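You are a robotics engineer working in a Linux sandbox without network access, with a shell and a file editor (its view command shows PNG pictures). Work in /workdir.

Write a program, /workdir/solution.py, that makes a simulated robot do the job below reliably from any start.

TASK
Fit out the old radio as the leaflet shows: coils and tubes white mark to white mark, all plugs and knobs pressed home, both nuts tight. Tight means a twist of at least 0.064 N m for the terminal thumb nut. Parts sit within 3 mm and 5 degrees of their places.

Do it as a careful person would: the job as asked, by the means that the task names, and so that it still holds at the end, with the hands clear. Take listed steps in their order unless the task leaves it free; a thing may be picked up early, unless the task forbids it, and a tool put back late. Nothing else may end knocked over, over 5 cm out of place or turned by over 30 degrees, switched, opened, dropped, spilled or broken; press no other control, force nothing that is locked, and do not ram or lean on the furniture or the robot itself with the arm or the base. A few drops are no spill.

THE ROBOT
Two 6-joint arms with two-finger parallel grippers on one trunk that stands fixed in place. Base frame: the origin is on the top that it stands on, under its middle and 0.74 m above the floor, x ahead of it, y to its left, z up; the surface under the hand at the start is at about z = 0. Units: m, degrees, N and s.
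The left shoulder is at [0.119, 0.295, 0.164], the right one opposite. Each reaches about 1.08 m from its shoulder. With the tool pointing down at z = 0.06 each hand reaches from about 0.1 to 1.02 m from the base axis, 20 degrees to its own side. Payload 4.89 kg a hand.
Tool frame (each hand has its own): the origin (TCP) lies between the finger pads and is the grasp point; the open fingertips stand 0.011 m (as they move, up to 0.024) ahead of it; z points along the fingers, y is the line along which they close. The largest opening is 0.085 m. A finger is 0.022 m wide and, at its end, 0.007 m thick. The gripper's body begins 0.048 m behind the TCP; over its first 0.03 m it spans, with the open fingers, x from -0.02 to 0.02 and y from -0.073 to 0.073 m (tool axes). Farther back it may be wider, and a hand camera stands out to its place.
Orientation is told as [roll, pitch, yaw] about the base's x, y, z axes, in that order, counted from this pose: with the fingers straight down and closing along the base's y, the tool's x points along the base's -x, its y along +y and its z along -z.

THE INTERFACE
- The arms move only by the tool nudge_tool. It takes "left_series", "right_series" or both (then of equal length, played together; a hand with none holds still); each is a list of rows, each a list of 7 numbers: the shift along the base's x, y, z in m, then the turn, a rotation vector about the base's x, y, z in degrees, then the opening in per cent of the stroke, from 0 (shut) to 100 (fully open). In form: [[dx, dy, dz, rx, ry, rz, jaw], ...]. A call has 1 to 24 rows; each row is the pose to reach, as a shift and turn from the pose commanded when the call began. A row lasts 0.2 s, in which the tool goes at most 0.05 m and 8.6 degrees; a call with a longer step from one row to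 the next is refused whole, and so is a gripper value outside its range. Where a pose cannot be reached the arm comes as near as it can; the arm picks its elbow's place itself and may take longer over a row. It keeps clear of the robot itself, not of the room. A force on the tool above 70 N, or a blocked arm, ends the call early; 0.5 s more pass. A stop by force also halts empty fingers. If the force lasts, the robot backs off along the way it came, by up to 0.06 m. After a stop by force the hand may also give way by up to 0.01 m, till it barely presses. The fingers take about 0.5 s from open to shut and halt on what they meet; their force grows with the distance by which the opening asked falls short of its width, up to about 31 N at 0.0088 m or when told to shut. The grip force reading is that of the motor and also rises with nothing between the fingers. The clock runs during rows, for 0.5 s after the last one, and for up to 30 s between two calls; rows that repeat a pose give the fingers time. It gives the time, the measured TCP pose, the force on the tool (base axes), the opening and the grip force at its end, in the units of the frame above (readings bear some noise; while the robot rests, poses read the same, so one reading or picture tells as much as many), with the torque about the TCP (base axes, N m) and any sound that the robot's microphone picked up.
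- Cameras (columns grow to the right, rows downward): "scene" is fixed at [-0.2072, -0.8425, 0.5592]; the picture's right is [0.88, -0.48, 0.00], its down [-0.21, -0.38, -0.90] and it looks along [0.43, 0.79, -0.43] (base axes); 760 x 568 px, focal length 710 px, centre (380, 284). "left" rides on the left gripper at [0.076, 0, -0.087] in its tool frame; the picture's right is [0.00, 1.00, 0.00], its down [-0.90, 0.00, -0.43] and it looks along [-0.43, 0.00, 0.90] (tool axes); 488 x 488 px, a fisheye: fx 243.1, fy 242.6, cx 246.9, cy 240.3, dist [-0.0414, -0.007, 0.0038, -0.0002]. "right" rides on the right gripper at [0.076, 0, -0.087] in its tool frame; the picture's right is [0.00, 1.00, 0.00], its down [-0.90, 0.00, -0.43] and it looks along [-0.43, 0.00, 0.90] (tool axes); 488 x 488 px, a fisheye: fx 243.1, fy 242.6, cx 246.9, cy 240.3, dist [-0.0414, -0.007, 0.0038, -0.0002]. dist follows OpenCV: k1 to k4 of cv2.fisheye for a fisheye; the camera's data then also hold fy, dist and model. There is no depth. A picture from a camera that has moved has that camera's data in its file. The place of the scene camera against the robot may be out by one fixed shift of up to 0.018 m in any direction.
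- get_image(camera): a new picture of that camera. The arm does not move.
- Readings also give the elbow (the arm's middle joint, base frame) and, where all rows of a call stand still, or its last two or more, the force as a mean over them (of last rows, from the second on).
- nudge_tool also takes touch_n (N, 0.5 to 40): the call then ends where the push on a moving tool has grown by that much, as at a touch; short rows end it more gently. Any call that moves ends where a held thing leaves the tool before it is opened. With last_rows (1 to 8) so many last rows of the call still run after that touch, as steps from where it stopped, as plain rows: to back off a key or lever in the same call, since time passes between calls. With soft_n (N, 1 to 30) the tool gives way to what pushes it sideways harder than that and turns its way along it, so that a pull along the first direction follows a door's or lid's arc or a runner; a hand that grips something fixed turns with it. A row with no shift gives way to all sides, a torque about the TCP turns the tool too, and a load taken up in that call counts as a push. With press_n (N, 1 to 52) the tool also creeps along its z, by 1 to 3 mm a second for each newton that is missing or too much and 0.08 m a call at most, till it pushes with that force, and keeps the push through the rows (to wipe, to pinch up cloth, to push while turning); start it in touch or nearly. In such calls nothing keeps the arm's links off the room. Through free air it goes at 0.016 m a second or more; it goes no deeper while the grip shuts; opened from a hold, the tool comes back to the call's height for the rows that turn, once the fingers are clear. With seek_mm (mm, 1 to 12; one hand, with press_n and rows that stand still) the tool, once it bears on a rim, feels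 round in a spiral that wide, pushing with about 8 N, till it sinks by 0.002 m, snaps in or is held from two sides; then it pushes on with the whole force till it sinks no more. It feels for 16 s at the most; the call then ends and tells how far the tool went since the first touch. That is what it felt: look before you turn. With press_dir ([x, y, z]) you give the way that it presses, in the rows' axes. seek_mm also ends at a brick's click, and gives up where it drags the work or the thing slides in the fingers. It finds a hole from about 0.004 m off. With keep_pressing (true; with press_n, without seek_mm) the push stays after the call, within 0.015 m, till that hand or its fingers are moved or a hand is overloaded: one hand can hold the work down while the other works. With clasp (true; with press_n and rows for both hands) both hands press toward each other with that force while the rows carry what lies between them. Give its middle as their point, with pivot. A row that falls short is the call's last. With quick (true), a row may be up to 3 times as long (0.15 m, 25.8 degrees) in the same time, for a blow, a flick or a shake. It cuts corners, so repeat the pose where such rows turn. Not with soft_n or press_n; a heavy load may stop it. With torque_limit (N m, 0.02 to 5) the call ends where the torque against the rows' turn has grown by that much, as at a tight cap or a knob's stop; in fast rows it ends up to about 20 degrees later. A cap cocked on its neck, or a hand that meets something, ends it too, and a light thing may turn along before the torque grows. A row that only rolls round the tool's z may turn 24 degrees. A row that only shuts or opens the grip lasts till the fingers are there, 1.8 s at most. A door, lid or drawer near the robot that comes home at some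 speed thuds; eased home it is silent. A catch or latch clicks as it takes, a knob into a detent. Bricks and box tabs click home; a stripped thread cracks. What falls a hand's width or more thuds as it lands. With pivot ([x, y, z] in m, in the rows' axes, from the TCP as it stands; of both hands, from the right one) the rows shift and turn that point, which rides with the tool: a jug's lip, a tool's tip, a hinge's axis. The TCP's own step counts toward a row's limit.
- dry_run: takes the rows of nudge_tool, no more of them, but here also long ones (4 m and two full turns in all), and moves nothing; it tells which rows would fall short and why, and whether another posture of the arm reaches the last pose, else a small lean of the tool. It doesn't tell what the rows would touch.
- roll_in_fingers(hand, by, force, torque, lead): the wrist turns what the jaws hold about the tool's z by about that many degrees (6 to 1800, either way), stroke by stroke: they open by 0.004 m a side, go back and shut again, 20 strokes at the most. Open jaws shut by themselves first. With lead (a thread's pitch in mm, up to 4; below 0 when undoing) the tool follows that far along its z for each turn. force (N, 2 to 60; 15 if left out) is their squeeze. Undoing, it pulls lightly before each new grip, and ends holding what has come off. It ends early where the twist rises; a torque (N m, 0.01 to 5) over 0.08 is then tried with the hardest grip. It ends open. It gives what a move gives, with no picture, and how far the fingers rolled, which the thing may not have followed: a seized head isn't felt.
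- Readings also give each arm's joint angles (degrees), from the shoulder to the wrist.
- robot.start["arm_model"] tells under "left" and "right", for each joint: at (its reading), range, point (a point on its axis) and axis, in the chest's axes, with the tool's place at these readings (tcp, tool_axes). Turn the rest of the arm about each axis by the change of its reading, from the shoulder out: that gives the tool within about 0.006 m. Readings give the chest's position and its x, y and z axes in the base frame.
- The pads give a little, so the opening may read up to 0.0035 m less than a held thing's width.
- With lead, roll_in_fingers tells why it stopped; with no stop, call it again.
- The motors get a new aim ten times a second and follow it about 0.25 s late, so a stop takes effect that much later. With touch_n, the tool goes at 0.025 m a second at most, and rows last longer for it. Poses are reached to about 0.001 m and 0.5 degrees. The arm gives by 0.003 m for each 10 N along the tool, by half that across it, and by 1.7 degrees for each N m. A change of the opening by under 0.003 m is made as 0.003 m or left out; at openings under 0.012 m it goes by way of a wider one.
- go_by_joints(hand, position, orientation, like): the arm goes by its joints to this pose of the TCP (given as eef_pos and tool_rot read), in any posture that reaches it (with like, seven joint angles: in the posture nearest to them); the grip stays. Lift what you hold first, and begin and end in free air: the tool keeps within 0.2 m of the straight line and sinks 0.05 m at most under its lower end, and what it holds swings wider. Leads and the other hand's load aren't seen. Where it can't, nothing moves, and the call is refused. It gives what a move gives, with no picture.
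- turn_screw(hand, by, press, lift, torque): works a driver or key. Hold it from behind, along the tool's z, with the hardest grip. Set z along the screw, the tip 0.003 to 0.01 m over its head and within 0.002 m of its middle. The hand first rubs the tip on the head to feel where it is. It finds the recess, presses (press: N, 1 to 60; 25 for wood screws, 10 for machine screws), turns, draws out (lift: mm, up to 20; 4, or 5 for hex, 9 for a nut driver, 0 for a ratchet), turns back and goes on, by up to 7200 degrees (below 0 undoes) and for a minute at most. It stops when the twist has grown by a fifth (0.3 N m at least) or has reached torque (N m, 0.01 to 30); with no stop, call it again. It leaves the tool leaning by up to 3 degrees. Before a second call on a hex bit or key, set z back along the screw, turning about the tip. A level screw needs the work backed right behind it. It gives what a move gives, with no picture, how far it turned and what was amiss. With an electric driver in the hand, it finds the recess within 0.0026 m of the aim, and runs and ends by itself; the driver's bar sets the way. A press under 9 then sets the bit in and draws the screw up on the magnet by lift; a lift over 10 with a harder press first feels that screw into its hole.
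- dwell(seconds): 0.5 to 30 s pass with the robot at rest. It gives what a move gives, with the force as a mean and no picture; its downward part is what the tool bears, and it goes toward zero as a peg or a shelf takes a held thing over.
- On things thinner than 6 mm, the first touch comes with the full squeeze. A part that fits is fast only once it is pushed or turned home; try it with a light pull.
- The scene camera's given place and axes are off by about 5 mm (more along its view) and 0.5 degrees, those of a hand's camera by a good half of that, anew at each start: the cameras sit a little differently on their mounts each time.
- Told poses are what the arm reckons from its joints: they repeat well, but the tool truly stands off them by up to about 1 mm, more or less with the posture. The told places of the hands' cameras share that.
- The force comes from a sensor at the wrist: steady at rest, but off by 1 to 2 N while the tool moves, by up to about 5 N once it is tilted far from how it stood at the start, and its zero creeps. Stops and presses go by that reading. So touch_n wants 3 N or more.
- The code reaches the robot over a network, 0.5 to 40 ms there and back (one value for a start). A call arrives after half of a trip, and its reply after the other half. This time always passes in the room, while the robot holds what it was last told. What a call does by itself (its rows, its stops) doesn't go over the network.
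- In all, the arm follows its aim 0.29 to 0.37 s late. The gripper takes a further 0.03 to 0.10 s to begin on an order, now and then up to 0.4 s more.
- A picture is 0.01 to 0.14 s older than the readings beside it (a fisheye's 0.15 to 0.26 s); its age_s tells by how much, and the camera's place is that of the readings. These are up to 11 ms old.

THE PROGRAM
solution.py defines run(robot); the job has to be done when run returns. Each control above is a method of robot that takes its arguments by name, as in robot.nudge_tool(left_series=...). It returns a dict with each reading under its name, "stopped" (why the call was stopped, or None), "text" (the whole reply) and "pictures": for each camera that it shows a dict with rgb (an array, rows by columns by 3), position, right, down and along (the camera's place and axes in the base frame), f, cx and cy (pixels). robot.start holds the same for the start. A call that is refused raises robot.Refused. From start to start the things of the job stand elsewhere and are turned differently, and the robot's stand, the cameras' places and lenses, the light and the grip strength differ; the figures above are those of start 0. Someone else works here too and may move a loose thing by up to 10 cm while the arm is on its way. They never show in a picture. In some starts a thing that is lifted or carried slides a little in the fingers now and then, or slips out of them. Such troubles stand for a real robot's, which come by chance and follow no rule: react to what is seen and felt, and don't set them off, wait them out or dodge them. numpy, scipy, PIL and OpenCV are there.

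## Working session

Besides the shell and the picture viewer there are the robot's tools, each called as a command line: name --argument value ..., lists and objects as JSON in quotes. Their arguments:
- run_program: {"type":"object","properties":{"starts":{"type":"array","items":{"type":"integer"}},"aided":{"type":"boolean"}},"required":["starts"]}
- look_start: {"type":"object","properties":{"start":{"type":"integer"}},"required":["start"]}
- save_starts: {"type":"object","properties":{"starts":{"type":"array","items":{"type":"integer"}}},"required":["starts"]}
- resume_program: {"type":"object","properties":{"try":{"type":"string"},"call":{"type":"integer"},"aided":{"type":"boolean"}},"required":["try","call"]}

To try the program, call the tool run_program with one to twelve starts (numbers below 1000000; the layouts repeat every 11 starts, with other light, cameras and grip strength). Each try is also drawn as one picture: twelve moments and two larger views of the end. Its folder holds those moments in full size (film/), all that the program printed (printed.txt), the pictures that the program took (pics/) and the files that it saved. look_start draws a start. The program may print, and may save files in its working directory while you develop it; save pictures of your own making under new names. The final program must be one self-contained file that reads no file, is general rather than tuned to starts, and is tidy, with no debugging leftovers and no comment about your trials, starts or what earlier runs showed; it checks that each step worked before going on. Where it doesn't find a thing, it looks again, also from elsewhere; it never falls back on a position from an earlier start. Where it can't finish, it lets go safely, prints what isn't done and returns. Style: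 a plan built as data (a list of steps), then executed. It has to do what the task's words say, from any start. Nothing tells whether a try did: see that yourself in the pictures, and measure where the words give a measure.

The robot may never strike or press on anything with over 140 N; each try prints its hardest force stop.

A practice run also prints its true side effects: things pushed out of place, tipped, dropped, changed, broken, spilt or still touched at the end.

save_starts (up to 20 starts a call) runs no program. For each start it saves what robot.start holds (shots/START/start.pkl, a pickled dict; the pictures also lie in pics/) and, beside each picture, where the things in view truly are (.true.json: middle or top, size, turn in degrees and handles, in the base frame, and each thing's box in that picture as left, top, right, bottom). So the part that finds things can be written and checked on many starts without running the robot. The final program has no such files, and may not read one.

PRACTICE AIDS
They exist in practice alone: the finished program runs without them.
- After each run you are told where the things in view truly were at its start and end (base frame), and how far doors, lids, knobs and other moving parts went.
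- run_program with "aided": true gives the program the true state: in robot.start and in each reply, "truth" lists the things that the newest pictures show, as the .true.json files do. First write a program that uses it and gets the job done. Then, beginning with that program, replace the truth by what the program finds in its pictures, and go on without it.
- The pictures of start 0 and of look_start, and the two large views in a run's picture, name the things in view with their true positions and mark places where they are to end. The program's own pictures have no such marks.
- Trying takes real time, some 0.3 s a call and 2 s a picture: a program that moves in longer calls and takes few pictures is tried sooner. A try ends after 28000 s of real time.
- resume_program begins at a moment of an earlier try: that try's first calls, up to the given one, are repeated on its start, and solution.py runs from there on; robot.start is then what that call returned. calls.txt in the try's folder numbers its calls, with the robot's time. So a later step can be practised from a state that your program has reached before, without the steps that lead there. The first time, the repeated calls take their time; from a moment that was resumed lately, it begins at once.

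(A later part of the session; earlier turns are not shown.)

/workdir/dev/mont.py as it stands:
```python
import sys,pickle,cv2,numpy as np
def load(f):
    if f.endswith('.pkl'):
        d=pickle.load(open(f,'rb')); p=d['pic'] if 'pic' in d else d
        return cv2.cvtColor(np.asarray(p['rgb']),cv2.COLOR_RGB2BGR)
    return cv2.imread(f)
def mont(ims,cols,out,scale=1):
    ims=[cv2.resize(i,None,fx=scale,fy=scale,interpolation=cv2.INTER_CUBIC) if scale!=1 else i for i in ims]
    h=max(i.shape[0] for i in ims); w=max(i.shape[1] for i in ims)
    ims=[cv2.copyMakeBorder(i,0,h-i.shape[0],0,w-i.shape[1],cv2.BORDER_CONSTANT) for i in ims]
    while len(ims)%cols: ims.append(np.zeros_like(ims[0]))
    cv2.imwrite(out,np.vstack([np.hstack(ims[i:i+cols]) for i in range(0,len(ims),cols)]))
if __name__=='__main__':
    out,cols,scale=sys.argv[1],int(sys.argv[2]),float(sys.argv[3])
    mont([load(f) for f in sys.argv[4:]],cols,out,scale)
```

```bash
cd /workdir && cat dev/b_motion.py
```

```text
# ---------------------------------------------------------------------------------------------
# The room as obstacles
# ---------------------------------------------------------------------------------------------

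@dataclass
class Solid:
    """A box, or with round=True a cylinder about z, given by its middle and half sizes."""
    place: np.ndarray
    half: tuple
    round: bool = False

    def distance(self, points):
        local = (points - self.place[:3, 3]) @ self.place[:3, :3]
        if self.round:
            over = np.stack([norm(local[..., :2]) - self.half[0], abs(local[..., 2]) - self.half[2]], -1)
        else:
            over = abs(local) - self.half
        return norm(np.maximum(over, 0)) + np.minimum(over.max(-1), 0)


def moved(solids, place):
    copies = [copy.copy(solid) for solid in solids]
    for solid in copies:
        solid.place = place @ solid.place
    return copies


def solid_gap(solids, balls, enough=0.03):
    """For each row of balls: its least gap to the solids, counted up to `enough`."""
    gap = np.full(balls.shape[:-1], enough)
    x, y, z = np.moveaxis(balls[..., :3], -1, 0)
    for solid in solids:
        middle, span = solid.place[:3, 3], abs(solid.place[:3, :3]) @ solid.half + enough
        near = ((abs(z - middle[2]) < span[2] + balls[..., 3]) & (abs(x - middle[0]) < span[0] + balls[..., 3])
                & (abs(y - middle[1]) < span[1] + balls[..., 3]))
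        if near.any():
            gap[near] = np.minimum(gap[near], solid.distance(balls[near][:, :3]) - balls[near][:, 3])
    return gap.min(-1)


TRUNK = [Solid(pose((0, 0, 0.05)), (0.05, 0.05, 0.05), True),
         Solid(pose((-0.01, 0, 0.1)), (0.095, 0.035, 0.035)),
         Solid(frame((-0.125, 0, 0.61), (-0.25, 0, 0.97), X), (0.025, 0.025, 0.53), True)]


class Room:
    """What the arms have to keep clear of: walls and named groups of solids."""

    def __init__(self):
        self.left_wall, self.back_wall = 0.585, 0.69
        self.solids = {}

    def gap(self, balls, without=()):
        walls = np.minimum(self.left_wall - balls[..., 1], self.back_wall - balls[..., 0])
        solids = [s for name, group in self.solids.items() if name not in without for s in group]
        return np.minimum((walls - balls[..., 3]).min(-1), solid_gap(solids + TRUNK, balls))


# ---------------------------------------------------------------------------------------------
# Moving
# ---------------------------------------------------------------------------------------------

ROW_SHIFT, ROW_TURN, ROW_ROLL, CALL_ROWS = 0.045, 8.0, 20, 24
PARKING = [np.array([pan, lift, bend, lift + bend, 90.0, 0.0])
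           for pan in (-10, 15, 40, 65, 90) for lift, bend in ((0, 90), (0, 60), (-20, 100), (10, 40))]


class Body:
    """The two arms: what they read, where they may go, and the calls that move them."""

    def __init__(self, robot, room):
        self.robot, self.room, self.state = robot, room, robot.start
        self.arms = {hand: Arm(hand, robot.start) for hand in HANDS}
        self.aim = {hand: self.tool(hand) for hand in HANDS}
        self.jaw = {hand: self.gap(hand) for hand in HANDS}
        self.load = dict.fromkeys(HANDS)
        self.heard = ""

    def tool(self, hand):
        axes = Rotation.from_euler("xyz", self.state[hand + "_tool_rot"], degrees=True).as_matrix()
        return pose(self.state[hand + "_eef_pos"], axes @ DOWN)

    def joints(self, hand):
        return np.delete(self.state[hand + "_joint angles"], 2)

    def gap(self, hand):
        return self.state[hand + "_finger_gap"]

    def force(self, hand):
        return np.array(self.state[hand + "_force"])

    def hull(self, hand, joints=None, gap=None):
        joints = self.joints(hand) if joints is None else joints
        return self.arms[hand].balls(joints, self.gap(hand) if gap is None else gap, self.load[hand])

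    def clearance(self, hand, joints, gap=None, without=()):
        """For rows of joint angles: how far the arm keeps from the room and from itself."""
        near, far, tool = self.hull(hand, joints, gap)
        outer = np.concatenate([far, tool], 1)
        arm = np.minimum(self.room.gap(np.concatenate([near[:, 6:], far], 1)),
                         (far[..., 2] - far[..., 3]).min(-1))
        own = ball_gap(outer[:, 10:], near[:, :-7])
        return np.minimum(np.minimum(arm, own) - 0.008, self.room.gap(tool, without))

    def spacing(self, hand, joints, others=None, gap=None):
        """For rows of joint angles: how far the arm keeps from the other one."""
        return ball_gap(np.concatenate(self.hull(hand, joints, gap), 1),
                        np.concatenate(self.hull(other(hand), others), 1))

    def stump_spacing(self, hand, joints, gap=None):
        """The same for that part of the other arm which cannot be moved away."""
        return ball_gap(np.concatenate(self.hull(hand, joints, gap), 1), self.hull(other(hand))[0][:, :6])

    def room_to_move(self, hand, joints):
        tool = self.hull(hand, joints)[2]
        above = (tool[..., 2] - tool[..., 3]).min(-1)
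        return np.minimum(np.minimum(self.clearance(hand, joints), above), self.spacing(hand, joints) - 0.01)

    def track(self, hand, poses):
        """Joint angles along straight lines through the poses, or None where the arm cannot follow."""
        dense = list(poses[:1])
        for a, b in zip(poses, poses[1:]):
            shift, angle = apart(a, b)
            count = int(max(shift / 0.012, angle / 6)) + 1
            dense += [blend(a, b, (i + 1) / count) for i in range(count)]
        joints = [self.arms[hand].solve(p) for p in dense]
        if any(q is None for q in joints) or abs(np.diff(joints, axis=0)).max(initial=0) > 40:
            return None
        return np.array(joints)

    def leeway(self, hand, poses, gap=None, without=()):
        """How far the arm would keep from everything that stays put on its way through the poses."""
        joints = self.track(hand, poses)
        if joints is None:
            return -np.inf
        return min(self.clearance(hand, joints, gap, without).min(),
                   self.stump_spacing(hand, joints[[0, -1]], gap).min() - 0.012)

    def call(self, name, **arguments):
        try:
            self.state = getattr(self.robot, name)(**arguments)
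        except self.robot.Refused as reason:
            raise Trouble(f"{name} was refused: {reason}") from reason
        self.heard += str(self.state.get("heard") or "")
        return self.state["stopped"]

    def follow(self, hand, poses, **options):
        """Play poses as rows; returns why the motion was stopped, if it was."""
        for first in range(0, len(poses), CALL_ROWS):
            base, rows = self.aim[hand], []
            for target in poses[first:first + CALL_ROWS]:
                swing = turn_vector(target[:3, :3] @ base[:3, :3].T)
                opening = np.clip(100 * self.jaw[hand] / STROKE, 0, 100)
                rows.append([float(v) for v in (*(target[:3, 3] - base[:3, 3]), *swing, opening)])
            stopped = self.call("nudge_tool", **{hand + "_series": rows}, **options)
            self.aim[hand] = self.tool(hand) if stopped or "press_n" in options else target
            if stopped:
                return stopped
        return None

    def slide(self, hand, target, speed=0.1, **options):
        """A straight move; returns why it was stopped, if it was."""
        start = self.aim[hand]
        shift, angle = apart(start, target)
        count = int(max(shift / min(0.2 * speed, ROW_SHIFT), angle / ROW_TURN)) + 1
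        return self.follow(hand, [blend(start, target, (i + 1) / count) for i in range(count)], **options)

    def glide(self, hand, target, speed=0.1):
        """A straight move that is expected to meet nothing."""
        stopped = self.slide(hand, target, speed)
        if stopped:
            raise Trouble(f"the {hand} hand was {stopped}")

    def spin(self, hand, angle):
        """Roll the hand about its own axis."""
        count = int(abs(angle) / ROW_ROLL) + 1
        stopped = self.follow(hand, [spun(self.aim[hand], angle * (i + 1) / count) for i in range(count)])
        if stopped:
            raise Trouble(f"the {hand} hand was {stopped}")

    def rest(self, hand, rows=2, **options):
        return self.follow(hand, [self.aim[hand]] * rows, **options)

    def grip(self, hand, gap):
        self.jaw[hand] = gap
        self.rest(hand, 4)

    def route(self, hand, goal):
        """Joint angles to pass through on a free way to the goal, or None."""
        arm, start = self.arms[hand], self.joints(hand)
        nodes = [start, goal]
        for end in (start, goal):
            tool = arm.tool(end)
            for back, rise in ((0.04, 0), (0, 0.05), (0, 0.12), (0.1, 0.05), (0, 0.22)):
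                nodes.append(arm.solve(shifted(tool, rise * Z - back * tool[:3, 2])))
        for pan, (lift, bend) in itertools.product((-20, 5, 30, 55, 80), ((-15, 115), (10, 95), (0, 70))):
            nodes += [np.array([pan, lift, bend, lift + bend, 90, end[5]]) for end in (start, goal)]
        nodes = np.array([q for q in nodes if q is not None])
        slack = self.room_to_move(hand, nodes)
        need = np.minimum(0.02, slack - 0.002)
        keep = (slack > 0.02) | (np.arange(len(nodes)) < 2) | (slack > slack[:2].min() + 0.005)
        nodes, need = nodes[keep], need[keep]
        cost = norm((nodes[:, None] - nodes[None]) * [1, 1, 0.8, 0.4, 0.4, 0.2]) + 8
        checked = set()
        while True:
            total, before = np.full(len(nodes), np.inf), np.zeros(len(nodes), int)
            total[0] = 0
            for _ in range(5):
                ways = total[:, None] + cost
                better = ways.min(0) < total
                total[better], before[better] = ways.min(0)[better], ways.argmin(0)[better]
            if np.isinf(total[1]):
                return None
            way = [1]
            while way[0] != 0:
                way.insert(0, before[way[0]])
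            legs = [leg for leg in zip(way, way[1:]) if leg not in checked]
            if not legs:
                return nodes[way]
            i, j = legs[0]
            checked.add((i, j))
            count = int(norm((nodes[j] - nodes[i]) * [1, 1, 1, 0.5, 0.5, 0.2]) / 1.5) + 3
            steps = np.linspace(nodes[i], nodes[j], count)
            tcp = arm.links(steps)[2][:, :3, 3]
            allowed = np.minimum(need[i] + 0.2 * norm(tcp - tcp[0]), need[j] + 0.2 * norm(tcp - tcp[-1]))
            if np.any(self.room_to_move(hand, steps) < np.minimum(allowed, 0.02)):
                cost[i, j] = np.inf

    def drive(self, hand, way):
        """Go through joint angles, starting and ending gently."""
        dense = np.vstack([np.linspace(a, b, 80) for a, b in zip(way, way[1:])])
        tools = self.arms[hand].links(dense)[2]
        spin = Rotation.from_matrix(tools[1:, :3, :3] @ tools[:-1, :3, :3].transpose(0, 2, 1)).magnitude()
        effort = np.max([norm(np.diff(tools[:, :3, 3], axis=0)) / ROW_SHIFT, np.degrees(spin) / ROW_TURN,
                         abs(np.diff(dense, axis=0)).max(1) / 9], 0)
        effort = np.concatenate([[0], np.cumsum(effort)])
        count = int(effort[-1]) + 2
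        pace = np.array([0.5] + [1.0] * (count - 1) + [0.5])
        marks = np.cumsum(pace) / pace.sum() * effort[-1]
        joints = np.column_stack([np.interp(marks, effort, column) for column in dense.T])
        stopped = self.follow(hand, list(self.arms[hand].links(joints)[2]))
        if stopped:
            raise Trouble(f"the {hand} arm was {stopped}")
        if apart(self.tool(hand), self.aim[hand])[0] > 0.003:
            print("LAG", apart(self.tool(hand), self.aim[hand]), self.state["text"][-600:])
            self.rest(hand, 1)
            print("LAG2", apart(self.tool(hand), self.aim[hand]))
        if apart(self.tool(hand), self.aim[hand])[0] > 0.01:
            self.aim[hand] = self.tool(hand)
            raise Trouble(f"the {hand} arm fell short of its aim")

    def make_way(self, hand, joints, gap=None):
        """Park the other arm so that this one has room at the given rows of joint angles."""
        idle = other(hand)
        present = self.spacing(hand, joints, gap=gap).min()
        wanted = min(0.05, self.stump_spacing(hand, joints, gap).min() - 0.003)
        if present >= wanted:
            return True
        now = self.joints(idle)
        spots = [np.append(spot[:5], now[5]) for spot in PARKING]
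        spots = [(min(self.spacing(hand, joints, spot, gap).min(), wanted), spot) for spot in spots
                 if self.room_to_move(idle, spot)[0] > 0.015]
        for space, spot in sorted(spots, key=lambda s: norm(s[1] - now) - 5000 * s[0]):
            way = self.route(idle, spot) if space > max(present, 0.005) else None
            if way is not None:
                self.drive(idle, way)
                return True
        return present > 0.005

    def travel(self, hand, target, then=(), alone=True):
        """A planned move through free air.

        With `alone`, the other arm first makes way for it and for the poses that are to follow.
        """
        needed = self.track(hand, [target, *then])
        if needed is None:
            raise Trouble(f"the {hand} hand cannot reach {target[:3, 3].round(3)}")
        way = self.route(hand, needed[0]) if not alone or self.make_way(hand, needed) else None
        if way is None and alone:
            self.make_way(hand, np.vstack([np.linspace(self.joints(hand), needed[0], 15), needed]))
            way = self.route(hand, needed[0]) if self.spacing(hand, needed).min() > 0.005 else None
        if way is None:
            raise Trouble(f"the {hand} arm finds no free way to {target[:3, 3].round(3)}")
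        self.drive(hand, way)
```

```bash
cd /workdir && cat dev/c1_vision.py dev/c2_shapes.py dev/c3_kinds.py
```

```text
# ---------------------------------------------------------------------------------------------
# Pictures, and fitting a thing's edges to them
# ---------------------------------------------------------------------------------------------

class View:
    """A hand camera's picture, with where both hands were and what the robot hides in it."""

    def __init__(self, picture, hand, tools, balls, mounts):
        self.hand, self.tools, self.mounts = hand, tools, mounts
        self.rgb = np.asarray(picture["rgb"], np.float32)
        self.tone = cv2.GaussianBlur(np.sqrt(self.rgb + 5), (0, 0), 0.7)
        self.focal = np.array([picture["f"], picture["fy"]])
        self.middle = np.array([picture["cx"], picture["cy"]])
        self.lens = np.append(np.array(picture["dist"])[::-1], 1.0)
        self.depth = np.full(self.rgb.shape[:2], 9.0, np.float32)
        centres = apply(inverse(self.place()), balls[:, :3])
        ring = circle((0, 0, 0), 1, 14)[0]
        for i in np.argsort(-norm(centres)):
            distance, radius = norm(centres[i]), balls[i, 3]
            if distance > 1.3 * radius and centres[i, 2] > 0.2 * distance:
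                rim = apply(frame(centres[i], centres[i], X), ring * 1.05 * radius - Z * radius ** 2 / distance)
                cv2.fillConvexPoly(self.depth, np.round(self.pixels(rim)).astype(np.int32), float(distance))

    def place(self, carrier=None):
        """The camera's pose in the base frame, or in the tool frame of the hand named as carrier."""
        place = self.tools[self.hand] @ self.mounts[self.hand]
        return place if carrier is None else inverse(self.tools[carrier]) @ place

    def pixels(self, local):
        off_axis = np.maximum(norm(local[..., :2]), 1e-9)
        angle = np.arctan2(off_axis, local[..., 2])
        scale = angle * np.polyval(self.lens, angle ** 2) / off_axis
        return local[..., :2] * scale[..., None] * self.focal + self.middle

    def sample(self, image, pixels):
        flat = pixels.reshape(-1, 2).astype(np.float32)
        padded = np.resize(flat, (len(flat) // 512 + 1, 512, 2))
        values = cv2.remap(image, padded, None, cv2.INTER_LINEAR)
        return values.reshape(-1, *image.shape[2:])[:len(flat)].reshape(*pixels.shape[:-1], *image.shape[2:])

    def sees(self, local):
        """Which points (camera frame) lie in the picture and not behind the robot."""
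        pixels = self.pixels(local)
        column, row = np.clip(np.round(pixels).astype(int), 0, len(self.depth) - 1).T
        inside = norm(pixels - self.middle) < 0.47 * len(self.depth)
        return inside & (self.depth[row, column].T > norm(local))


def circle(middle, radius, count):
    """Points on a level circle, and its direction at each."""
    angles = (np.arange(count) + 0.5) * 2 * np.pi / count
    out = np.stack([np.cos(angles), np.sin(angles), 0 * angles], -1)
    return np.add(middle, radius * out), np.cross(Z, out)


def stretch(a, b, count):
    """Points on a straight line, and its direction at each."""
    return np.linspace(a, b, count + 2)[1:-1], np.tile(unit(np.subtract(b, a)), (count, 1))


def oblong(middle, half_x, half_y, count_x, count_y):
    corners = np.add(middle, np.array([(-1, -1, 0), (1, -1, 0), (1, 1, 0), (-1, 1, 0)]) * (half_x, half_y, 0))
    return [stretch(corners[i], corners[(i + 1) % 4], count_y if i % 2 else count_x) for i in range(4)]


def edge_rows(lines, contrast=0):
    """Rows of point, direction and contrast (+1: brighter on the left of the direction, -1: darker)."""
    return np.vstack([np.column_stack([p, d, np.full(len(p), contrast)]) for p, d in lines])


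def sight_lines(points, eye):
    """Samples along the way from each point toward the eye."""
    steps = np.array([1.5, 3, 5, 8, 11, 15, 20, 26, 33, 41, 50, 60, 72, 86, 102]) / 1000
    return points[:, None] + unit(eye - points)[:, None] * steps[:, None]


def unblocked(points, eye, solids):
    """Which points the solids leave in sight."""
    lines, free = sight_lines(points, eye), np.ones(len(points), bool)
    for solid in solids:
        near = np.flatnonzero(free & (norm(points - solid.place[:3, 3]) < 0.11 + norm(solid.half)))
        free[near] = solid.distance(lines[near]).min(-1) > -0.0004
    return free


def find_edges(view, local, directions, contrast, reach):
    """Search across each expected edge: its normal, how far off the edge lies (pixels), its weight."""
    pixels = view.pixels(local)
    along = unit(view.pixels(local + 1e-4 * directions) - pixels)
    normal = np.stack([-along[:, 1], along[:, 0]], -1)
    steps = np.arange(-reach - 1.5, reach + 1.51, 0.5)
    across = pixels[:, None] + steps[:, None] * normal[:, None]
    profile = np.mean([view.sample(view.tone, across + k * along[:, None]) for k in (-0.8, 0, 0.8)], 0)
    change, steps = profile[:, :-3] - profile[:, 3:], steps[:-3] + 0.75
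    strength = np.where(contrast[:, None] == 0, norm(change),
                        np.maximum(change.sum(-1) * contrast[:, None], 0) / 1.7)
    middle = strength[:, 1:-1]
    peaks = (middle >= strength[:, :-2]) & (middle > strength[:, 2:])
    merit = peaks * np.minimum(middle, 2.5) * np.exp(-0.6 * (steps[1:-1] / reach) ** 2)
    best, rows = merit.argmax(1) + 1, np.arange(len(pixels))
    before, peak, after = (strength[rows, best + k] for k in (-1, 0, 1))
    offset = steps[best] + 0.25 * (before - after) / np.minimum(before - 2 * peak + after, -1e-6)
    return normal, offset, np.clip((peak - 0.35) / 0.9, 0, 1) * (merit.max(1) > 0)


def nudged(place, change):
    return place @ pose(change[:3], turn(change[3:6]))


def fit(shape, place, views, sigma, reaches=(5, 3, 2, 1.5), carrier=None, blockers=(), camera_sigma=None):
    """Move a shape from `place` till its edges lie on those in the views.

    `sigma` is how far it may be off along and about its own axes. With `camera_sigma`, the first
    view's camera may be off as well. Returns the pose, the share of its edges that were found there,
    and the change to that camera.
    """
    spread = np.concatenate([sigma, np.full(6, 1e-9) if camera_sigma is None else camera_sigma]) + 1e-9
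    probe = np.tile([1e-5] * 3 + [1e-2] * 3, 2)
    change, support = np.zeros(12), 0.0

    def relative(view, values):
        camera = view.place(carrier)
        if view.hand == views[0].hand:
            camera = nudged(camera, values[6:])
        return inverse(camera) @ nudged(place, values)

    for reach in reaches:
        slopes, offsets, weights = [], [], []
        for view in views:
            now = relative(view, change)
            eye = inverse(now)[:3, 3]
            edges = shape.edges(eye)
            edges = edges[view.sees(apply(now, edges[:, :3]))]
            if blockers:
                there = nudged(place, change)
                edges = edges[unblocked(apply(there, edges[:, :3]), apply(there, eye), blockers)]
            if len(edges) == 0:
                continue
            local = apply(now, edges[:, :3])
            normal, offset, weight = find_edges(view, local, edges[:, 3:6] @ now[:3, :3].T, edges[:, 6], reach)
            pixels, slope = view.pixels(local), np.zeros((len(edges), 12))
            for i in np.flatnonzero(spread > 1e-8):
                moved = view.pixels(apply(relative(view, change + probe * np.eye(12)[i]), edges[:, :3]))
                slope[:, i] = ((moved - pixels) * normal).sum(-1) / probe[i] * spread[i]
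            slopes.append(slope)
            offsets.append(offset)
            weights.append(weight)
        if sum(map(len, offsets)) < 12:
            return place, 0.0, np.zeros(6)
        slope, offset, weight = np.vstack(slopes), np.concatenate(offsets), np.concatenate(weights)
        step = np.zeros(12)
        for width in (1.0, 0.7, 0.5, 0.4, 0.4, 0.4):
            trust = weight / (1 + ((offset - slope @ step) / (width * reach)) ** 2) ** 2 / reach
            step = np.linalg.solve(slope.T @ (slope * trust[:, None]) + np.eye(12),
                                   slope.T @ (trust * offset) - change / spread)
        change += step * spread
        support = float(np.mean(weight * np.exp(-0.5 * ((offset - slope @ step) / 0.8) ** 2)))
    return nudged(place, change), support, change[6:]


# ---------------------------------------------------------------------------------------------
# The shapes of the radio and its parts (tables in mm)
# ---------------------------------------------------------------------------------------------

class Turned:
    """A round body about an upright axis, given by its outline as (height, radius) pairs."""

    def __init__(self, outline, at=(0, 0), spacing=2.5):
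        self.heights, self.radii = np.array(outline, float).T * MM
        low, high = self.heights[0], self.heights[-1]
        self.foot = np.append(at, 0) * MM
        self.place = pose(self.foot + Z * (low + high) / 2)
        self.half = np.array([self.radii.max(), self.radii.max(), (high - low) / 2])
        self.stations = np.array([
            (z0 + (z1 - z0) * share, r0 + (r1 - r0) * share, (r1 - r0) / (z1 - z0))
            for (z0, r0), (z1, r1) in zip(outline, outline[1:]) if z1 > z0
            for share in np.linspace(0, 1, int((z1 - z0) / spacing) + 3)[1:-1]]) * (MM, MM, 1)

    def radius(self, height):
        return np.interp(height, self.heights, self.radii)

    def distance(self, points):
        local = (points - self.place[:3, 3]) @ self.place[:3, :3]
        radius = self.radius(local[..., 2] + self.heights[0] + self.half[2])
        over = np.stack([norm(local[..., :2]) - radius, abs(local[..., 2]) - self.half[2]], -1)
        return norm(np.maximum(over, 0)) + np.minimum(over.max(-1), 0)

    def ring(self, height, radius=None, count=None):
        radius = self.radius(height * MM) if radius is None else radius * MM
        return circle(self.foot + Z * height * MM, radius, count or int(12 + radius / MM))

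    def contour(self, eye):
        """Its outline as seen from the eye; rows of stretches that have none hold NaN."""
        eye = eye - self.foot
        height, radius, slope = np.tile(self.stations, (2, 1)).T
        cosine = (radius + slope * (eye[2] - height)) / max(norm(eye[:2]), 1e-6)
        swing = np.arccos(np.where(abs(cosine) < 0.95, cosine, np.nan)) * np.repeat([1, -1], len(self.stations))
        angle = np.arctan2(eye[1], eye[0]) + swing
        out = np.stack([np.cos(angle), np.sin(angle), 0 * angle], -1)
        return self.foot + radius[:, None] * out + height[:, None] * Z, unit(slope[:, None] * out + Z)


class Shape:
    """Bodies that hide what lies behind them, and the edges that show on them."""

    def __init__(self, bodies, *marks):
        self.bodies, self.marks = bodies, np.vstack(marks)

    def lines(self, eye):
        contours = [edge_rows([body.contour(eye)]) for body in self.bodies if isinstance(body, Turned)]
        return np.vstack([self.marks] + contours)

    def edges(self, eye):
        lines = self.lines(eye)
        lines = lines[np.isfinite(lines[:, 0])]
        return lines[unblocked(lines[:, :3], eye, self.bodies)]


BOARD, SOCKET_TOP = (180, 88, 25), 41
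SOCKETS = [((i - 2.5) * 56, 52) for i in range(6)]
DRUMS = [((-128, -42), 29, 51), ((-42, -42), 29, 51), ((40, -46), 19, 39)]
POSTS, COLLAR_TOP, POST_TOP = [(100, -48), (150, -48)], 37, 48
PIN_OFFSET, PIN_LENGTH, SHAFT_LENGTH = 5.66, 14, 15


def block(x, y, half_x, half_y, top):
    return Solid(pose(np.array((x, y, top / 2)) * MM), np.array((half_x, half_y, top / 2)) * MM)


def patch(x, y, z, half_x, half_y, count_x, count_y):
    return oblong(np.array((x, y, z)) * MM, half_x * MM, half_y * MM, count_x, count_y)


def radio_shape():
    """The radio: x runs along the row of sockets, whose white marks face -y."""
    bodies, plain, bright, dark = [block(0, 0, *BOARD)], [], [], []
    for index, (x, y) in enumerate(SOCKETS):
        bodies.append(block(x, y, 19, 19, SOCKET_TOP))
        plain += patch(x, y, SOCKET_TOP, 19, 19, 4, 4)
        bright += patch(x, y - 15.15, SOCKET_TOP + 0.1, 2.25, 4.6, 2, 2)
        (plain if index in (0, 2, 3) else bright).extend(patch(x, y - 29, BOARD[2] + 0.3, 16.3, 6.5, 5, 3))
        for u, (v, radius) in itertools.product((-1, 1), ((-1, 1.8), (1, 1.5))):
            hole = np.array((x + u * PIN_OFFSET, y + v * PIN_OFFSET, SOCKET_TOP))
            dark.append(circle(hole * MM, radius * MM, 4))
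    for at, radius, top in DRUMS:
        drum = Turned([(27, radius), (top, radius)], at, 7)
        bodies += [drum, Turned([(top, 3), (top + SHAFT_LENGTH - 2, 3)], at, 4)]
        plain.append(drum.ring(top, count=30))
    for x, y in POSTS:
        post = Turned([(BOARD[2], 8.9), (28, 8.9), (28, 7), (COLLAR_TOP, 7)], (x, y), 20)
        bodies += [post, Turned([(COLLAR_TOP, 2.2), (POST_TOP - 2, 2.2)], (x, y), 4)]
        plain += [post.ring(BOARD[2], count=10), post.ring(COLLAR_TOP, count=10)]
        bright += patch(x, y - 22.1, BOARD[2] + 0.3, 14.7, 6.2, 5, 3)
    return Shape(bodies, edge_rows(plain), edge_rows(bright, 1), edge_rows(dark, -1))


def plug_shape(outline, rings):
    """A coil or tube: z runs from the foot of its base to its top, x toward the white mark."""
    body = Turned(outline, spacing=3)
    pins = [Turned([(-PIN_LENGTH, 0.7), (2.5 - PIN_LENGTH, radius), (0, radius)],
                   (u * PIN_OFFSET, v * PIN_OFFSET), 2)
            for (u, radius), v in itertools.product(((1, 1.8), (-1, 1.3)), (-1, 1))]
    corners = np.array([(outline[0][1] + 0.2, y, z) for y, z in ((2.9, 1), (2.9, 16.4), (-2.9, 16.4), (-2.9, 1))])
    mark = [stretch(a * MM, b * MM, count) for a, b, count in zip(corners, corners[1:], (7, 2, 7))]
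    return Shape([body] + pins, edge_rows([body.ring(*ring) for ring in rings]), edge_rows(mark, 1))


def round_shape(outline, rings):
    body = Turned(outline)
    return Shape([body], edge_rows([body.ring(*ring) for ring in rings]))


RADIO = radio_shape()
COIL = plug_shape([(0, 15.8), (22.5, 15.8), (22.5, 16.5), (57.5, 16.5), (57.5, 15.8), (62.3, 15.8),
                   (62.3, 18), (65.7, 18)], [(0,), (22.5, 16.5), (57.5, 16.5), (62.3, 18), (65.7,)])
TUBE = plug_shape([(0, 15), (24, 15), (24, 12.4), (34, 14.4), (43.2, 16), (52, 17.3), (60, 18.4), (66, 18.3),
                   (72, 16.2), (78, 11.8), (84, 11.3), (89, 7), (91, 0)], [(0,), (24, 15), (43.2,)])
DIAL = round_shape([(0, 35), (1.6, 35), (10, 17.3), (23, 17.3), (25, 15.3)], [(1.6, 35, 60), (25, 15.3, 30)])
KNOB = round_shape([(0, 21), (1, 21), (8, 11.6), (23, 11.6), (25, 10.2)], [(1, 21, 50), (25, 10.2, 30)])
NUT = round_shape([(0, 8.8), (10.8, 8.8)], [(0,), (10.8,), (10.8, 2.3, 8)])


@dataclass(eq=False)
class Kind:
    """A kind of part. Held from above, its foot is `hold` mm from the TCP and the jaws stand `width`
    mm apart; a plug is picked up by its base, `base` mm wide."""
    name: str
    shape: Shape
    hold: float
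    width: float
    base: float = 0

    @property
    def length(self):
        return self.shape.bodies[0].heights[-1]

    def balls(self, place):
        """Balls that cover a part of this kind."""
        radius = self.shape.bodies[0].half[0]
        if self.base:
            balls = [(0, 0, z, 1.05 * radius) for z in np.linspace(0.002, self.length - 0.01, 7)]
        else:
            balls = [(*point, 0.007) for point in circle(0.005 * Z, radius - 0.005, 14)[0]]
        balls = np.array(balls)
        return np.column_stack([apply(place, balls[:, :3]), balls[:, 3]])


GREEN_COIL = Kind("green coil", COIL, 54, 35.5, 31.5)
RED_COIL = Kind("red coil", COIL, 54, 35.5, 31.5)
DETECTOR = Kind("detector tube", TUBE, 65, 35.5, 30.2)
AMPLIFIER = Kind("amplifier tube", TUBE, 65, 35.5, 30.2)
TUNING_DIAL = Kind("tuning dial", DIAL, 33.5, 33.7)
FILAMENT_KNOB = Kind("filament knob", KNOB, 33, 24)
THUMB_NUT = Kind("thumb nut", NUT, 25.7, 18)


@dataclass(eq=False)
class Part:
    kind: Kind
    place: np.ndarray
```

```bash
cd /workdir && cat dev/d1_grips.py dev/x_util.py dev/x_truth.py dev/e5.py dev/dv.py
```

```text
# ---------------------------------------------------------------------------------------------
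# Choosing how to take hold
# ---------------------------------------------------------------------------------------------

HOVER = 0.065


@dataclass
class Grasp:
    """A way to take a part off the table; one that is not `direct` serves only to lay it elsewhere."""
    part: Part
    tool: np.ndarray
    width: float
    spare: float
    direct: bool
    hand: str = None


def side_grip(width, along=11, depth=12, roll=0, pitch=0, flip=0):
    """The tool across a plug, coming from its +x side, with the camera toward the pins."""
    axes = turn(Z * roll) @ turn(Y * pitch) @ frame((0, 0, 0), -X, -Z)[:3, :3] @ turn(Z * flip)
    return backed(pose(Z * along * MM, axes), finger_reach(width) - depth * MM)


def top_grip(kind, yaw=0, pitch=0):
    """The tool over a part's top; when it leans, the fingertips go no lower than when it is upright."""
    reach = finger_reach(kind.width * MM)
    tips = pointing_down(Z * (kind.hold * MM - reach + 0.011 * abs(np.sin(np.radians(pitch)))), yaw)
    return backed(tips @ pose(axes=turn(Y * pitch)), reach)


def grasps(part):
    """The ways to take a part off the table, each with what speaks against it."""
    kind = part.kind
    if not kind.base:
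        for yaw, pitch, spare in itertools.product(range(0, 360, 15), (0, -15, 15, -28, 28), (16, 8)):
            tool = pose(part.place[:3, 3]) @ top_grip(kind, yaw, pitch)
            yield (pitch != 0) * 8 + abs(pitch) / 10 + (spare < 16), Grasp(part, tool, kind.width * MM, spare * MM, not pitch)
        return
    level, top = frame(part.place[:3, 3], part.place[:3, 2], Z), kind.length / MM
    spots = [(11, kind.base, 0), (5, kind.base, 1), (-13, 14.5, 4)]
    spots += [(along, 2 * kind.shape.bodies[0].radius((along + np.arange(-11, 12)) * MM).max() / MM, 9)
              for along in (38, 60, top)]
    for (along, width, cost), depth, roll, pitch, flip, spare in itertools.product(
            spots, (12, 7), (0, -15, 15, -30, 30), (0, 20, -20, 40), (0, 180), (16, 8)):
        if along == 11 or (abs(pitch) < 30 and (along > 0 or (pitch == 0 and abs(roll) < 20))):
            cost += abs(roll) / 10 + abs(pitch) / 12 + flip / 180 + (depth < 12) + (spare < 16)
            tool = level @ side_grip(width * MM, along, depth, roll, pitch, flip)
            yield cost, Grasp(part, tool, width * MM, spare * MM, along < 20)


def crowding(leeway):
    return np.inf if leeway < -0.003 else max(0, 0.007 - leeway) * 1000


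def best_grasps(body, parts, count=4):
    """The best few grasps for any of the parts, the best first."""
    options = []
    for cost, grasp in itertools.chain(*map(grasps, parts)):
        closed, opened = (hand_balls(gap) for gap in (grasp.width, grasp.width + grasp.spare))
        if (apply(grasp.tool, closed[:, :3])[:, 2] - closed[:, 3]).min() > 0.0012:
            opened[:, :3] = apply(grasp.tool, opened[:, :3])
            for hand in HANDS:
                shift, angle = apart(body.aim[hand], grasp.tool)
                across = max(0, grasp.tool[1, 3] * (1 if hand == "right" else -1))
                options.append((cost + 2 * shift + angle / 150 + 12 * across, replace(grasp, hand=hand), opened))
    found = []
    for cost, grasp, balls in sorted(options, key=lambda option: option[0]):
        limit = found[count - 1][0] if len(found) >= count else 40
        if cost > limit:
            break
        if body.arms[grasp.hand].solve(grasp.tool) is None:
            continue
        if cost + crowding(body.room.gap(balls[None], [grasp.part])[0]) > limit:
            continue
        hover = backed(grasp.tool, HOVER)
        if body.leeway(grasp.hand, [hover], STROKE) > 0.006:
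            cost += crowding(body.leeway(grasp.hand, [hover, grasp.tool], grasp.width + grasp.spare, [grasp.part]))
            if cost < limit:
                found = sorted(found + [(cost, grasp)], key=lambda option: option[0])
    return [grasp for _, grasp in found[:count]]

import pickle, time
def truth_room(robot):
    room=Room(); things={}
    for t in robot.start['truth']:
        things.setdefault(t['name'],[])
        if not any(u['centre']==t['centre'] for u in things[t['name']]): things[t['name']].append(t)
    for n,ts in things.items():
        for i,t in enumerate(ts):
            c=np.array(t['centre']); R=turn(Z*t['yaw']); s=np.array(t['size'])
            if n=='leaflet':
                T=pose((c[0],c[1],0),R)@pose((0,-0.0965,0),turn(X*60))
                room.solids[n]=[Solid(T@pose((0,0.153,-0.04)),(0.21,0.153,0.04))]
            elif t['tilt']>45:
                room.solids[f'{n}{i}']=[Solid(pose(c,R@turn(X*90)),s/2,True)]
            else: room.solids[f'{n}{i}']=[Solid(pose(c,R),s/2)]
    return room,things
def snap(b,h,name,**extra):
    b.rest(h,1)
    r=b.robot.get_image(camera=h)
    pickle.dump({'pic':r['pictures'][h],'hand':h,'tool':{k:b.tool(k) for k in HANDS},'gap':{k:b.gap(k) for k in HANDS},'truth':r.get('truth'),**extra},open(f'{name}.pkl','wb'))
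    return r
def viewing(target,dist,az,tilt,roll=0):
    """tool pose whose camera looks at target; az: where the camera stands, tilt from vertical"""
    back=turn(Z*az)@turn(Y*tilt)@Z
    cam=frame(np.asarray(target)+back*dist,-back,turn(Z*az)@-Y)
    cam=spun(cam,roll)@pose(axes=turn(X*-10))
    return cam@inverse(CAMERA_MOUNT)
def show(b,h,tag=''):
    s=b.state; d,a=apart(b.aim[h],b.tool(h))
    print(tag,h,'t',s['time_s'],'pos',s[h+'_eef_pos'],'rot',s[h+'_tool_rot'],'F',s[h+'_force'],'T',s[h+'_wrist_torque'],'gap',s[h+'_finger_gap'],s[h+'_grip_force'],'err',((b.tool(h)-b.aim[h])[:3,3]*1000).round(1),round(a,2),(s['stopped'] or '')[:50],flush=True)
def look(b,h,mounts,name=None,**extra):
    r=b.robot.get_image(camera=h); pic=r['pictures'][h]
    tools={k:b.tool(k) for k in HANDS}
    if name: pickle.dump({'pic':pic,'hand':h,'tool':tools,'gap':{k:b.gap(k) for k in HANDS},'joints':{k:b.joints(k) for k in HANDS},'truth':r.get('truth'),**extra},open(f'{name}.pkl','wb'))
    balls=np.vstack([np.concatenate(b.arms[k].balls(b.joints(k),b.gap(k)),1)[0] for k in HANDS])
    v=View(pic,h,tools,balls,mounts); v.truth=r.get('truth'); return v
def extra(b):
    print('   ',{k:v for k,v in b.state.items() if k not in ('text','pictures','truth') and not k.startswith(('left_','right_','chest','time')) and 'allow a turn' not in k and v is not None},flush=True)

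KINDS={'green radio coil':GREEN_COIL,'red radio coil':RED_COIL,'detector tube':DETECTOR,'amplifier tube':AMPLIFIER,'tuning dial':TUNING_DIAL,'filament knob':FILAMENT_KNOB,'terminal thumb nut':THUMB_NUT}
def true_part(t):
    k=KINDS[t['name']]; c=np.array(t['centre'])
    if not k.base or t['tilt']<20: return Part(k,pose(c*(1,1,0)))
    ax=turn(Z*(t['yaw']-90))@turn(Y*(t['tilt']-90))@X
    return Part(k,frame(c-ax*(k.length-0.014)/2,ax,Z))
def true_room(ts):
    room=Room(); parts=[]; radio=None
    for t in ts:
        c=np.array(t['centre']); R=turn(Z*t['yaw'])
        if t['name'] in KINDS:
            p=true_part(t)
            if any(norm(q.place[:3,3]-p.place[:3,3])<0.005 for q in parts): continue
            parts.append(p); room.solids[p]=moved(p.kind.shape.bodies,p.place)
        elif t['name']=='leaflet':
            T=pose((c[0],c[1],0),R)@pose((0,-0.0965,0),turn(X*60)); room.solids['leaflet']=[Solid(T@pose((0,0.153,-0.04)),np.array((0.21,0.153,0.04)))]
        elif 'breadboard' in t['name']:
            radio=pose(c*(1,1,0),R)@pose((0,0.0,0)); room.solids['radio']=moved(RADIO.bodies,radio)
        else: room.solids[t['name']]=[Solid(pose(c,R),np.array(t['size'])/2)]
    return room,parts,radio

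def run(robot):
    t0=time.time(); room=Room(); b=Body(robot,room); mounts={h:CAMERA_MOUNT for h in HANDS}; seen=list(robot.start['truth'])
    room.solids['leaflet']=[Solid(pose((0.45,0.0,0),turn(Z*-90))@pose(axes=turn(X*60))@pose((0,0.153,-0.04)),np.array((0.42,0.153,0.04)))]
    for h in HANDS: pickle.dump({'pic':robot.start['pictures'][h],'hand':h,'tool':{k:b.tool(k) for k in HANDS},'gap':{k:b.gap(k) for k in HANDS},'joints':{k:b.joints(k) for k in HANDS},'truth':robot.start['truth']},open(f'start_{h}.pkl','wb'))
    def shot(h,name,**kw):
        b.rest(h,1); v=look(b,h,mounts,name,**kw); seen.extend(v.truth); return v
    def latest():
        out=[]
        for t in seen[::-1]:
            if not any(u['name']==t['name'] and norm(np.subtract(u['centre'],t['centre']))<0.02 for u in out): out.append(t)
        return out
    def calib(h):
        r,_,radio=true_room(latest()); room.solids=r.solids
        for z,yaw in sorted(itertools.product((0.14,0.19),range(-180,180,15)),key=lambda o:o[0]*5000+abs(o[1])):
            ps=[pointing_down((*radio[:2,3],z),yaw+a) for a in (-90,0,90)]
            if b.leeway(h,ps)>0.015: break
        b.travel(h,ps[0],ps[1:]); shot(h,f'cal_{h}_0')
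        for i in (1,2): b.spin(h,-90); shot(h,f'cal_{h}_{i}')
    for h,s in (('left',1),('right',-1)):
        for i,(x,y,yaw) in enumerate([(0.42,0.38,0),(0.24,0.36,0),(0.14,0.17,-45),(0.38,0.10,0)]):
            T=pointing_down((x,y*s,0.285),yaw*s); T=shifted(T,-0.076*T[:3,0])
            b.travel(h,T); shot(h,f'sur_{h}_{i}')
    calib('right'); calib('left')
    print('wall',time.time()-t0,'sim',b.state['time_s'])
    r,parts,radio=true_room(latest()); room.solids=r.solids
    for i,p in enumerate(sorted(parts,key=lambda p:(-p.kind.base,-p.place[1,3]))):
        if not p.kind.base and i%2: continue
        for g in best_grasps(b,[p]):
            try: b.travel(g.hand,backed(g.tool,HOVER),[g.tool]); shot(g.hand,f'hov_{i}',kind=p.kind.name,part=p.place); break
            except Trouble as e: print(p.kind.name,e)
        else: print('no grasp',p.kind.name,p.place[:3,3])
    print('wall',time.time()-t0,'sim',b.state['time_s'])
import sys,glob,os,pickle,time; sys.path.insert(0,'/workdir/dev')
from mont import load,mont
exec(''.join(open(f).read() for f in sorted(glob.glob('/workdir/dev/[a-d]_*.py')+glob.glob('/workdir/dev/[a-d][0-9]_*.py'),key=lambda f:os.path.basename(f).replace('_','0'))))
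np.set_printoptions(suppress=True,linewidth=200,precision=4)
START=pickle.load(open('/workdir/shots/0/start.pkl','rb')); ARMS={h:Arm(h,START) for h in HANDS}
def mounts6():
    G=pickle.load(open('/workdir/dev/G6.pkl','rb'))
    return {h:CAMERA_MOUNT@pose(np.array([G[h+k] for k in 'xyz'])/1000,turn([G[h+k] for k in 'abc'])) for h in HANDS}
def loadview(f,mounts):
    D=pickle.load(open(f,'rb'))
    balls=[]
    for h in HANDS:
        q=D['joints'][h] if 'joints' in D else ARMS[h].solve(D['tool'][h])
        if q is not None: balls.append(np.concatenate(ARMS[h].balls(q,D['gap'][h]),1)[0])
    v=View(D['pic'],D['hand'],D['tool'],np.vstack(balls),mounts); v.D=D; v.name=os.path.basename(f)[:-4]
    return v
def draw(v,items,carrier=None,scale=4,half=60,centre=None,mask=False,gain=1.0):
    cam=inverse(v.place(carrier)); o=np.clip(v.rgb[...,::-1]*gain,0,255).astype(np.uint8).copy()
    if mask: o[v.depth<5]=o[v.depth<5]//2+np.array([70,0,0],np.uint8)
    o=cv2.resize(o,None,fx=scale,fy=scale,interpolation=cv2.INTER_CUBIC); c=None
    for shape,T in items:
        rel=cam@T; e=shape.edges(inverse(rel)[:3,3]); L=apply(rel,e[:,:3]); ok=v.sees(L); uv=v.pixels(L)
        if c is None: c=(uv.min(0)+uv.max(0))/2
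        for u,k in zip(uv,ok): cv2.circle(o,tuple(np.round(((u+0.5)*scale-0.5)*16).astype(int)),12,(255,255,0) if k else (255,0,255),-1,cv2.LINE_AA,4)
    if half is None: return o
    c=np.clip(c if centre is None else centre,half,487-half); x,y=(np.array(c)*scale).astype(int); h=int(half*scale)
    return o[y-h:y+h,x-h:x+h]
```

run_program --starts '[11,12]' --aided true

```text
start 11: the program ran to its end; ended at 102 s after 74 calls; force stops 0; side effects: none; picture: runs/009_start11/film.png
truly, at the start (base frame, m): breadboard radio middle [0.221, -0.039, 0.033], turned 79.0 degrees; green radio coil middle [0.504, 0.275, 0.017], turned 39.0 degrees; red radio coil middle [0.44, -0.008, 0.017], turned -123.0 degrees; detector tube middle [0.116, 0.274, 0.017], turned 111.0 degrees; amplifier tube middle [0.468, 0.184, 0.017], turned -69.0 degrees; amplifier tube middle [0.433, 0.099, 0.017], turned 117.0 degrees; amplifier tube middle [0.241, 0.393, 0.017], turned 129.0 degrees; tuning dial middle [0.306, -0.38, 0.013], turned 61.0 degrees; tuning dial middle [0.424, -0.431, 0.013], turned -55.0 degrees; filament knob middle [0.437, -0.177, 0.013], turned 166.0 degrees; terminal thumb nut middle [0.375, -0.221, 0.006], turned 6.0 degrees; terminal thumb nut middle [0.407, -0.282, 0.006], turned 79.0 degrees; leaflet middle [0.622, -0.04, 0.133], turned -90.0 degrees; tube holder middle [0.333, 0.255, 0.01], turned -90.0 degrees
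truly, at the end (base frame, m): breadboard radio middle [0.221, -0.039, 0.033], turned 79.0 degrees; green radio coil middle [0.504, 0.275, 0.017], turned 39.0 degrees; red radio coil middle [0.44, -0.008, 0.017], turned -123.0 degrees; detector tube middle [0.116, 0.274, 0.017], turned 111.0 degrees; amplifier tube middle [0.468, 0.184, 0.017], turned -69.0 degrees; amplifier tube middle [0.433, 0.099, 0.017], turned 117.0 degrees; amplifier tube middle [0.241, 0.393, 0.017], turned 129.0 degrees; tuning dial middle [0.306, -0.38, 0.013], turned 61.0 degrees; tuning dial middle [0.424, -0.431, 0.013], turned -55.0 degrees; filament knob middle [0.437, -0.177, 0.013], turned 166.0 degrees; terminal thumb nut middle [0.375, -0.221, 0.006], turned 6.0 degrees; terminal thumb nut middle [0.407, -0.282, 0.006], turned 79.0 degrees; tube holder middle [0.333, 0.255, 0.01], turned -90.0 degrees; leaflet middle [0.622, -0.04, 0.133], turned -90.0 degrees; large clock wheel middle [0.333, -0.754, 0.028], turned -90.0 degrees; hour wheel middle [0.261, -0.754, 0.021], turned -90.0 degrees
wall 132.34002780914307 sim 50.0
wall 253.93064546585083 sim 101.9

start 12: the program ran to its end; ended at 107 s after 75 calls; force stops 0; side effects: none; picture: runs/009_start12/film.png
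truly, at the start (base frame, m): breadboard radio middle [0.312, -0.053, 0.033], turned -12.0 degrees; green radio coil middle [0.48, 0.266, 0.017], turned -160.0 degrees; red radio coil middle [0.206, 0.153, 0.017], turned 2.0 degrees; detector tube middle [0.271, 0.119, 0.017], turned -141.0 degrees; amplifier tube middle [0.103, 0.152, 0.017], turned 108.0 degrees; amplifier tube middle [0.234, 0.38, 0.017], turned -99.0 degrees; amplifier tube middle [0.463, 0.158, 0.017], turned 16.0 degrees; tuning dial middle [0.363, -0.371, 0.013], turned 99.0 degrees; tuning dial middle [0.219, -0.39, 0.013], turned -104.0 degrees; filament knob middle [0.314, -0.238, 0.013], turned 50.0 degrees; terminal thumb nut middle [0.164, -0.263, 0.006], turned 89.0 degrees; terminal thumb nut middle [0.2, -0.204, 0.006], turned -170.0 degrees; leaflet middle [0.628, -0.081, 0.133], turned -91.0 degrees; tube holder middle [0.333, 0.255, 0.01], turned -90.0 degrees
truly, at the end (base frame, m): breadboard radio middle [0.312, -0.053, 0.033], turned -12.0 degrees; green radio coil middle [0.48, 0.266, 0.017], turned -160.0 degrees; red radio coil middle [0.206, 0.153, 0.017], turned 2.0 degrees; detector tube middle [0.271, 0.119, 0.017], turned -141.0 degrees; amplifier tube middle [0.103, 0.152, 0.017], turned 108.0 degrees; amplifier tube middle [0.234, 0.38, 0.017], turned -99.0 degrees; amplifier tube middle [0.463, 0.158, 0.017], turned 16.0 degrees; tuning dial middle [0.363, -0.371, 0.013], turned 99.0 degrees; tuning dial middle [0.219, -0.39, 0.013], turned -104.0 degrees; filament knob middle [0.314, -0.238, 0.013], turned 50.0 degrees; terminal thumb nut middle [0.164, -0.263, 0.006], turned 89.0 degrees; terminal thumb nut middle [0.103, -0.193, 0.006], turned -165.0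 degrees
wall 122.55940651893616 sim 44.9
wall 271.5164580345154 sim 106.9
```

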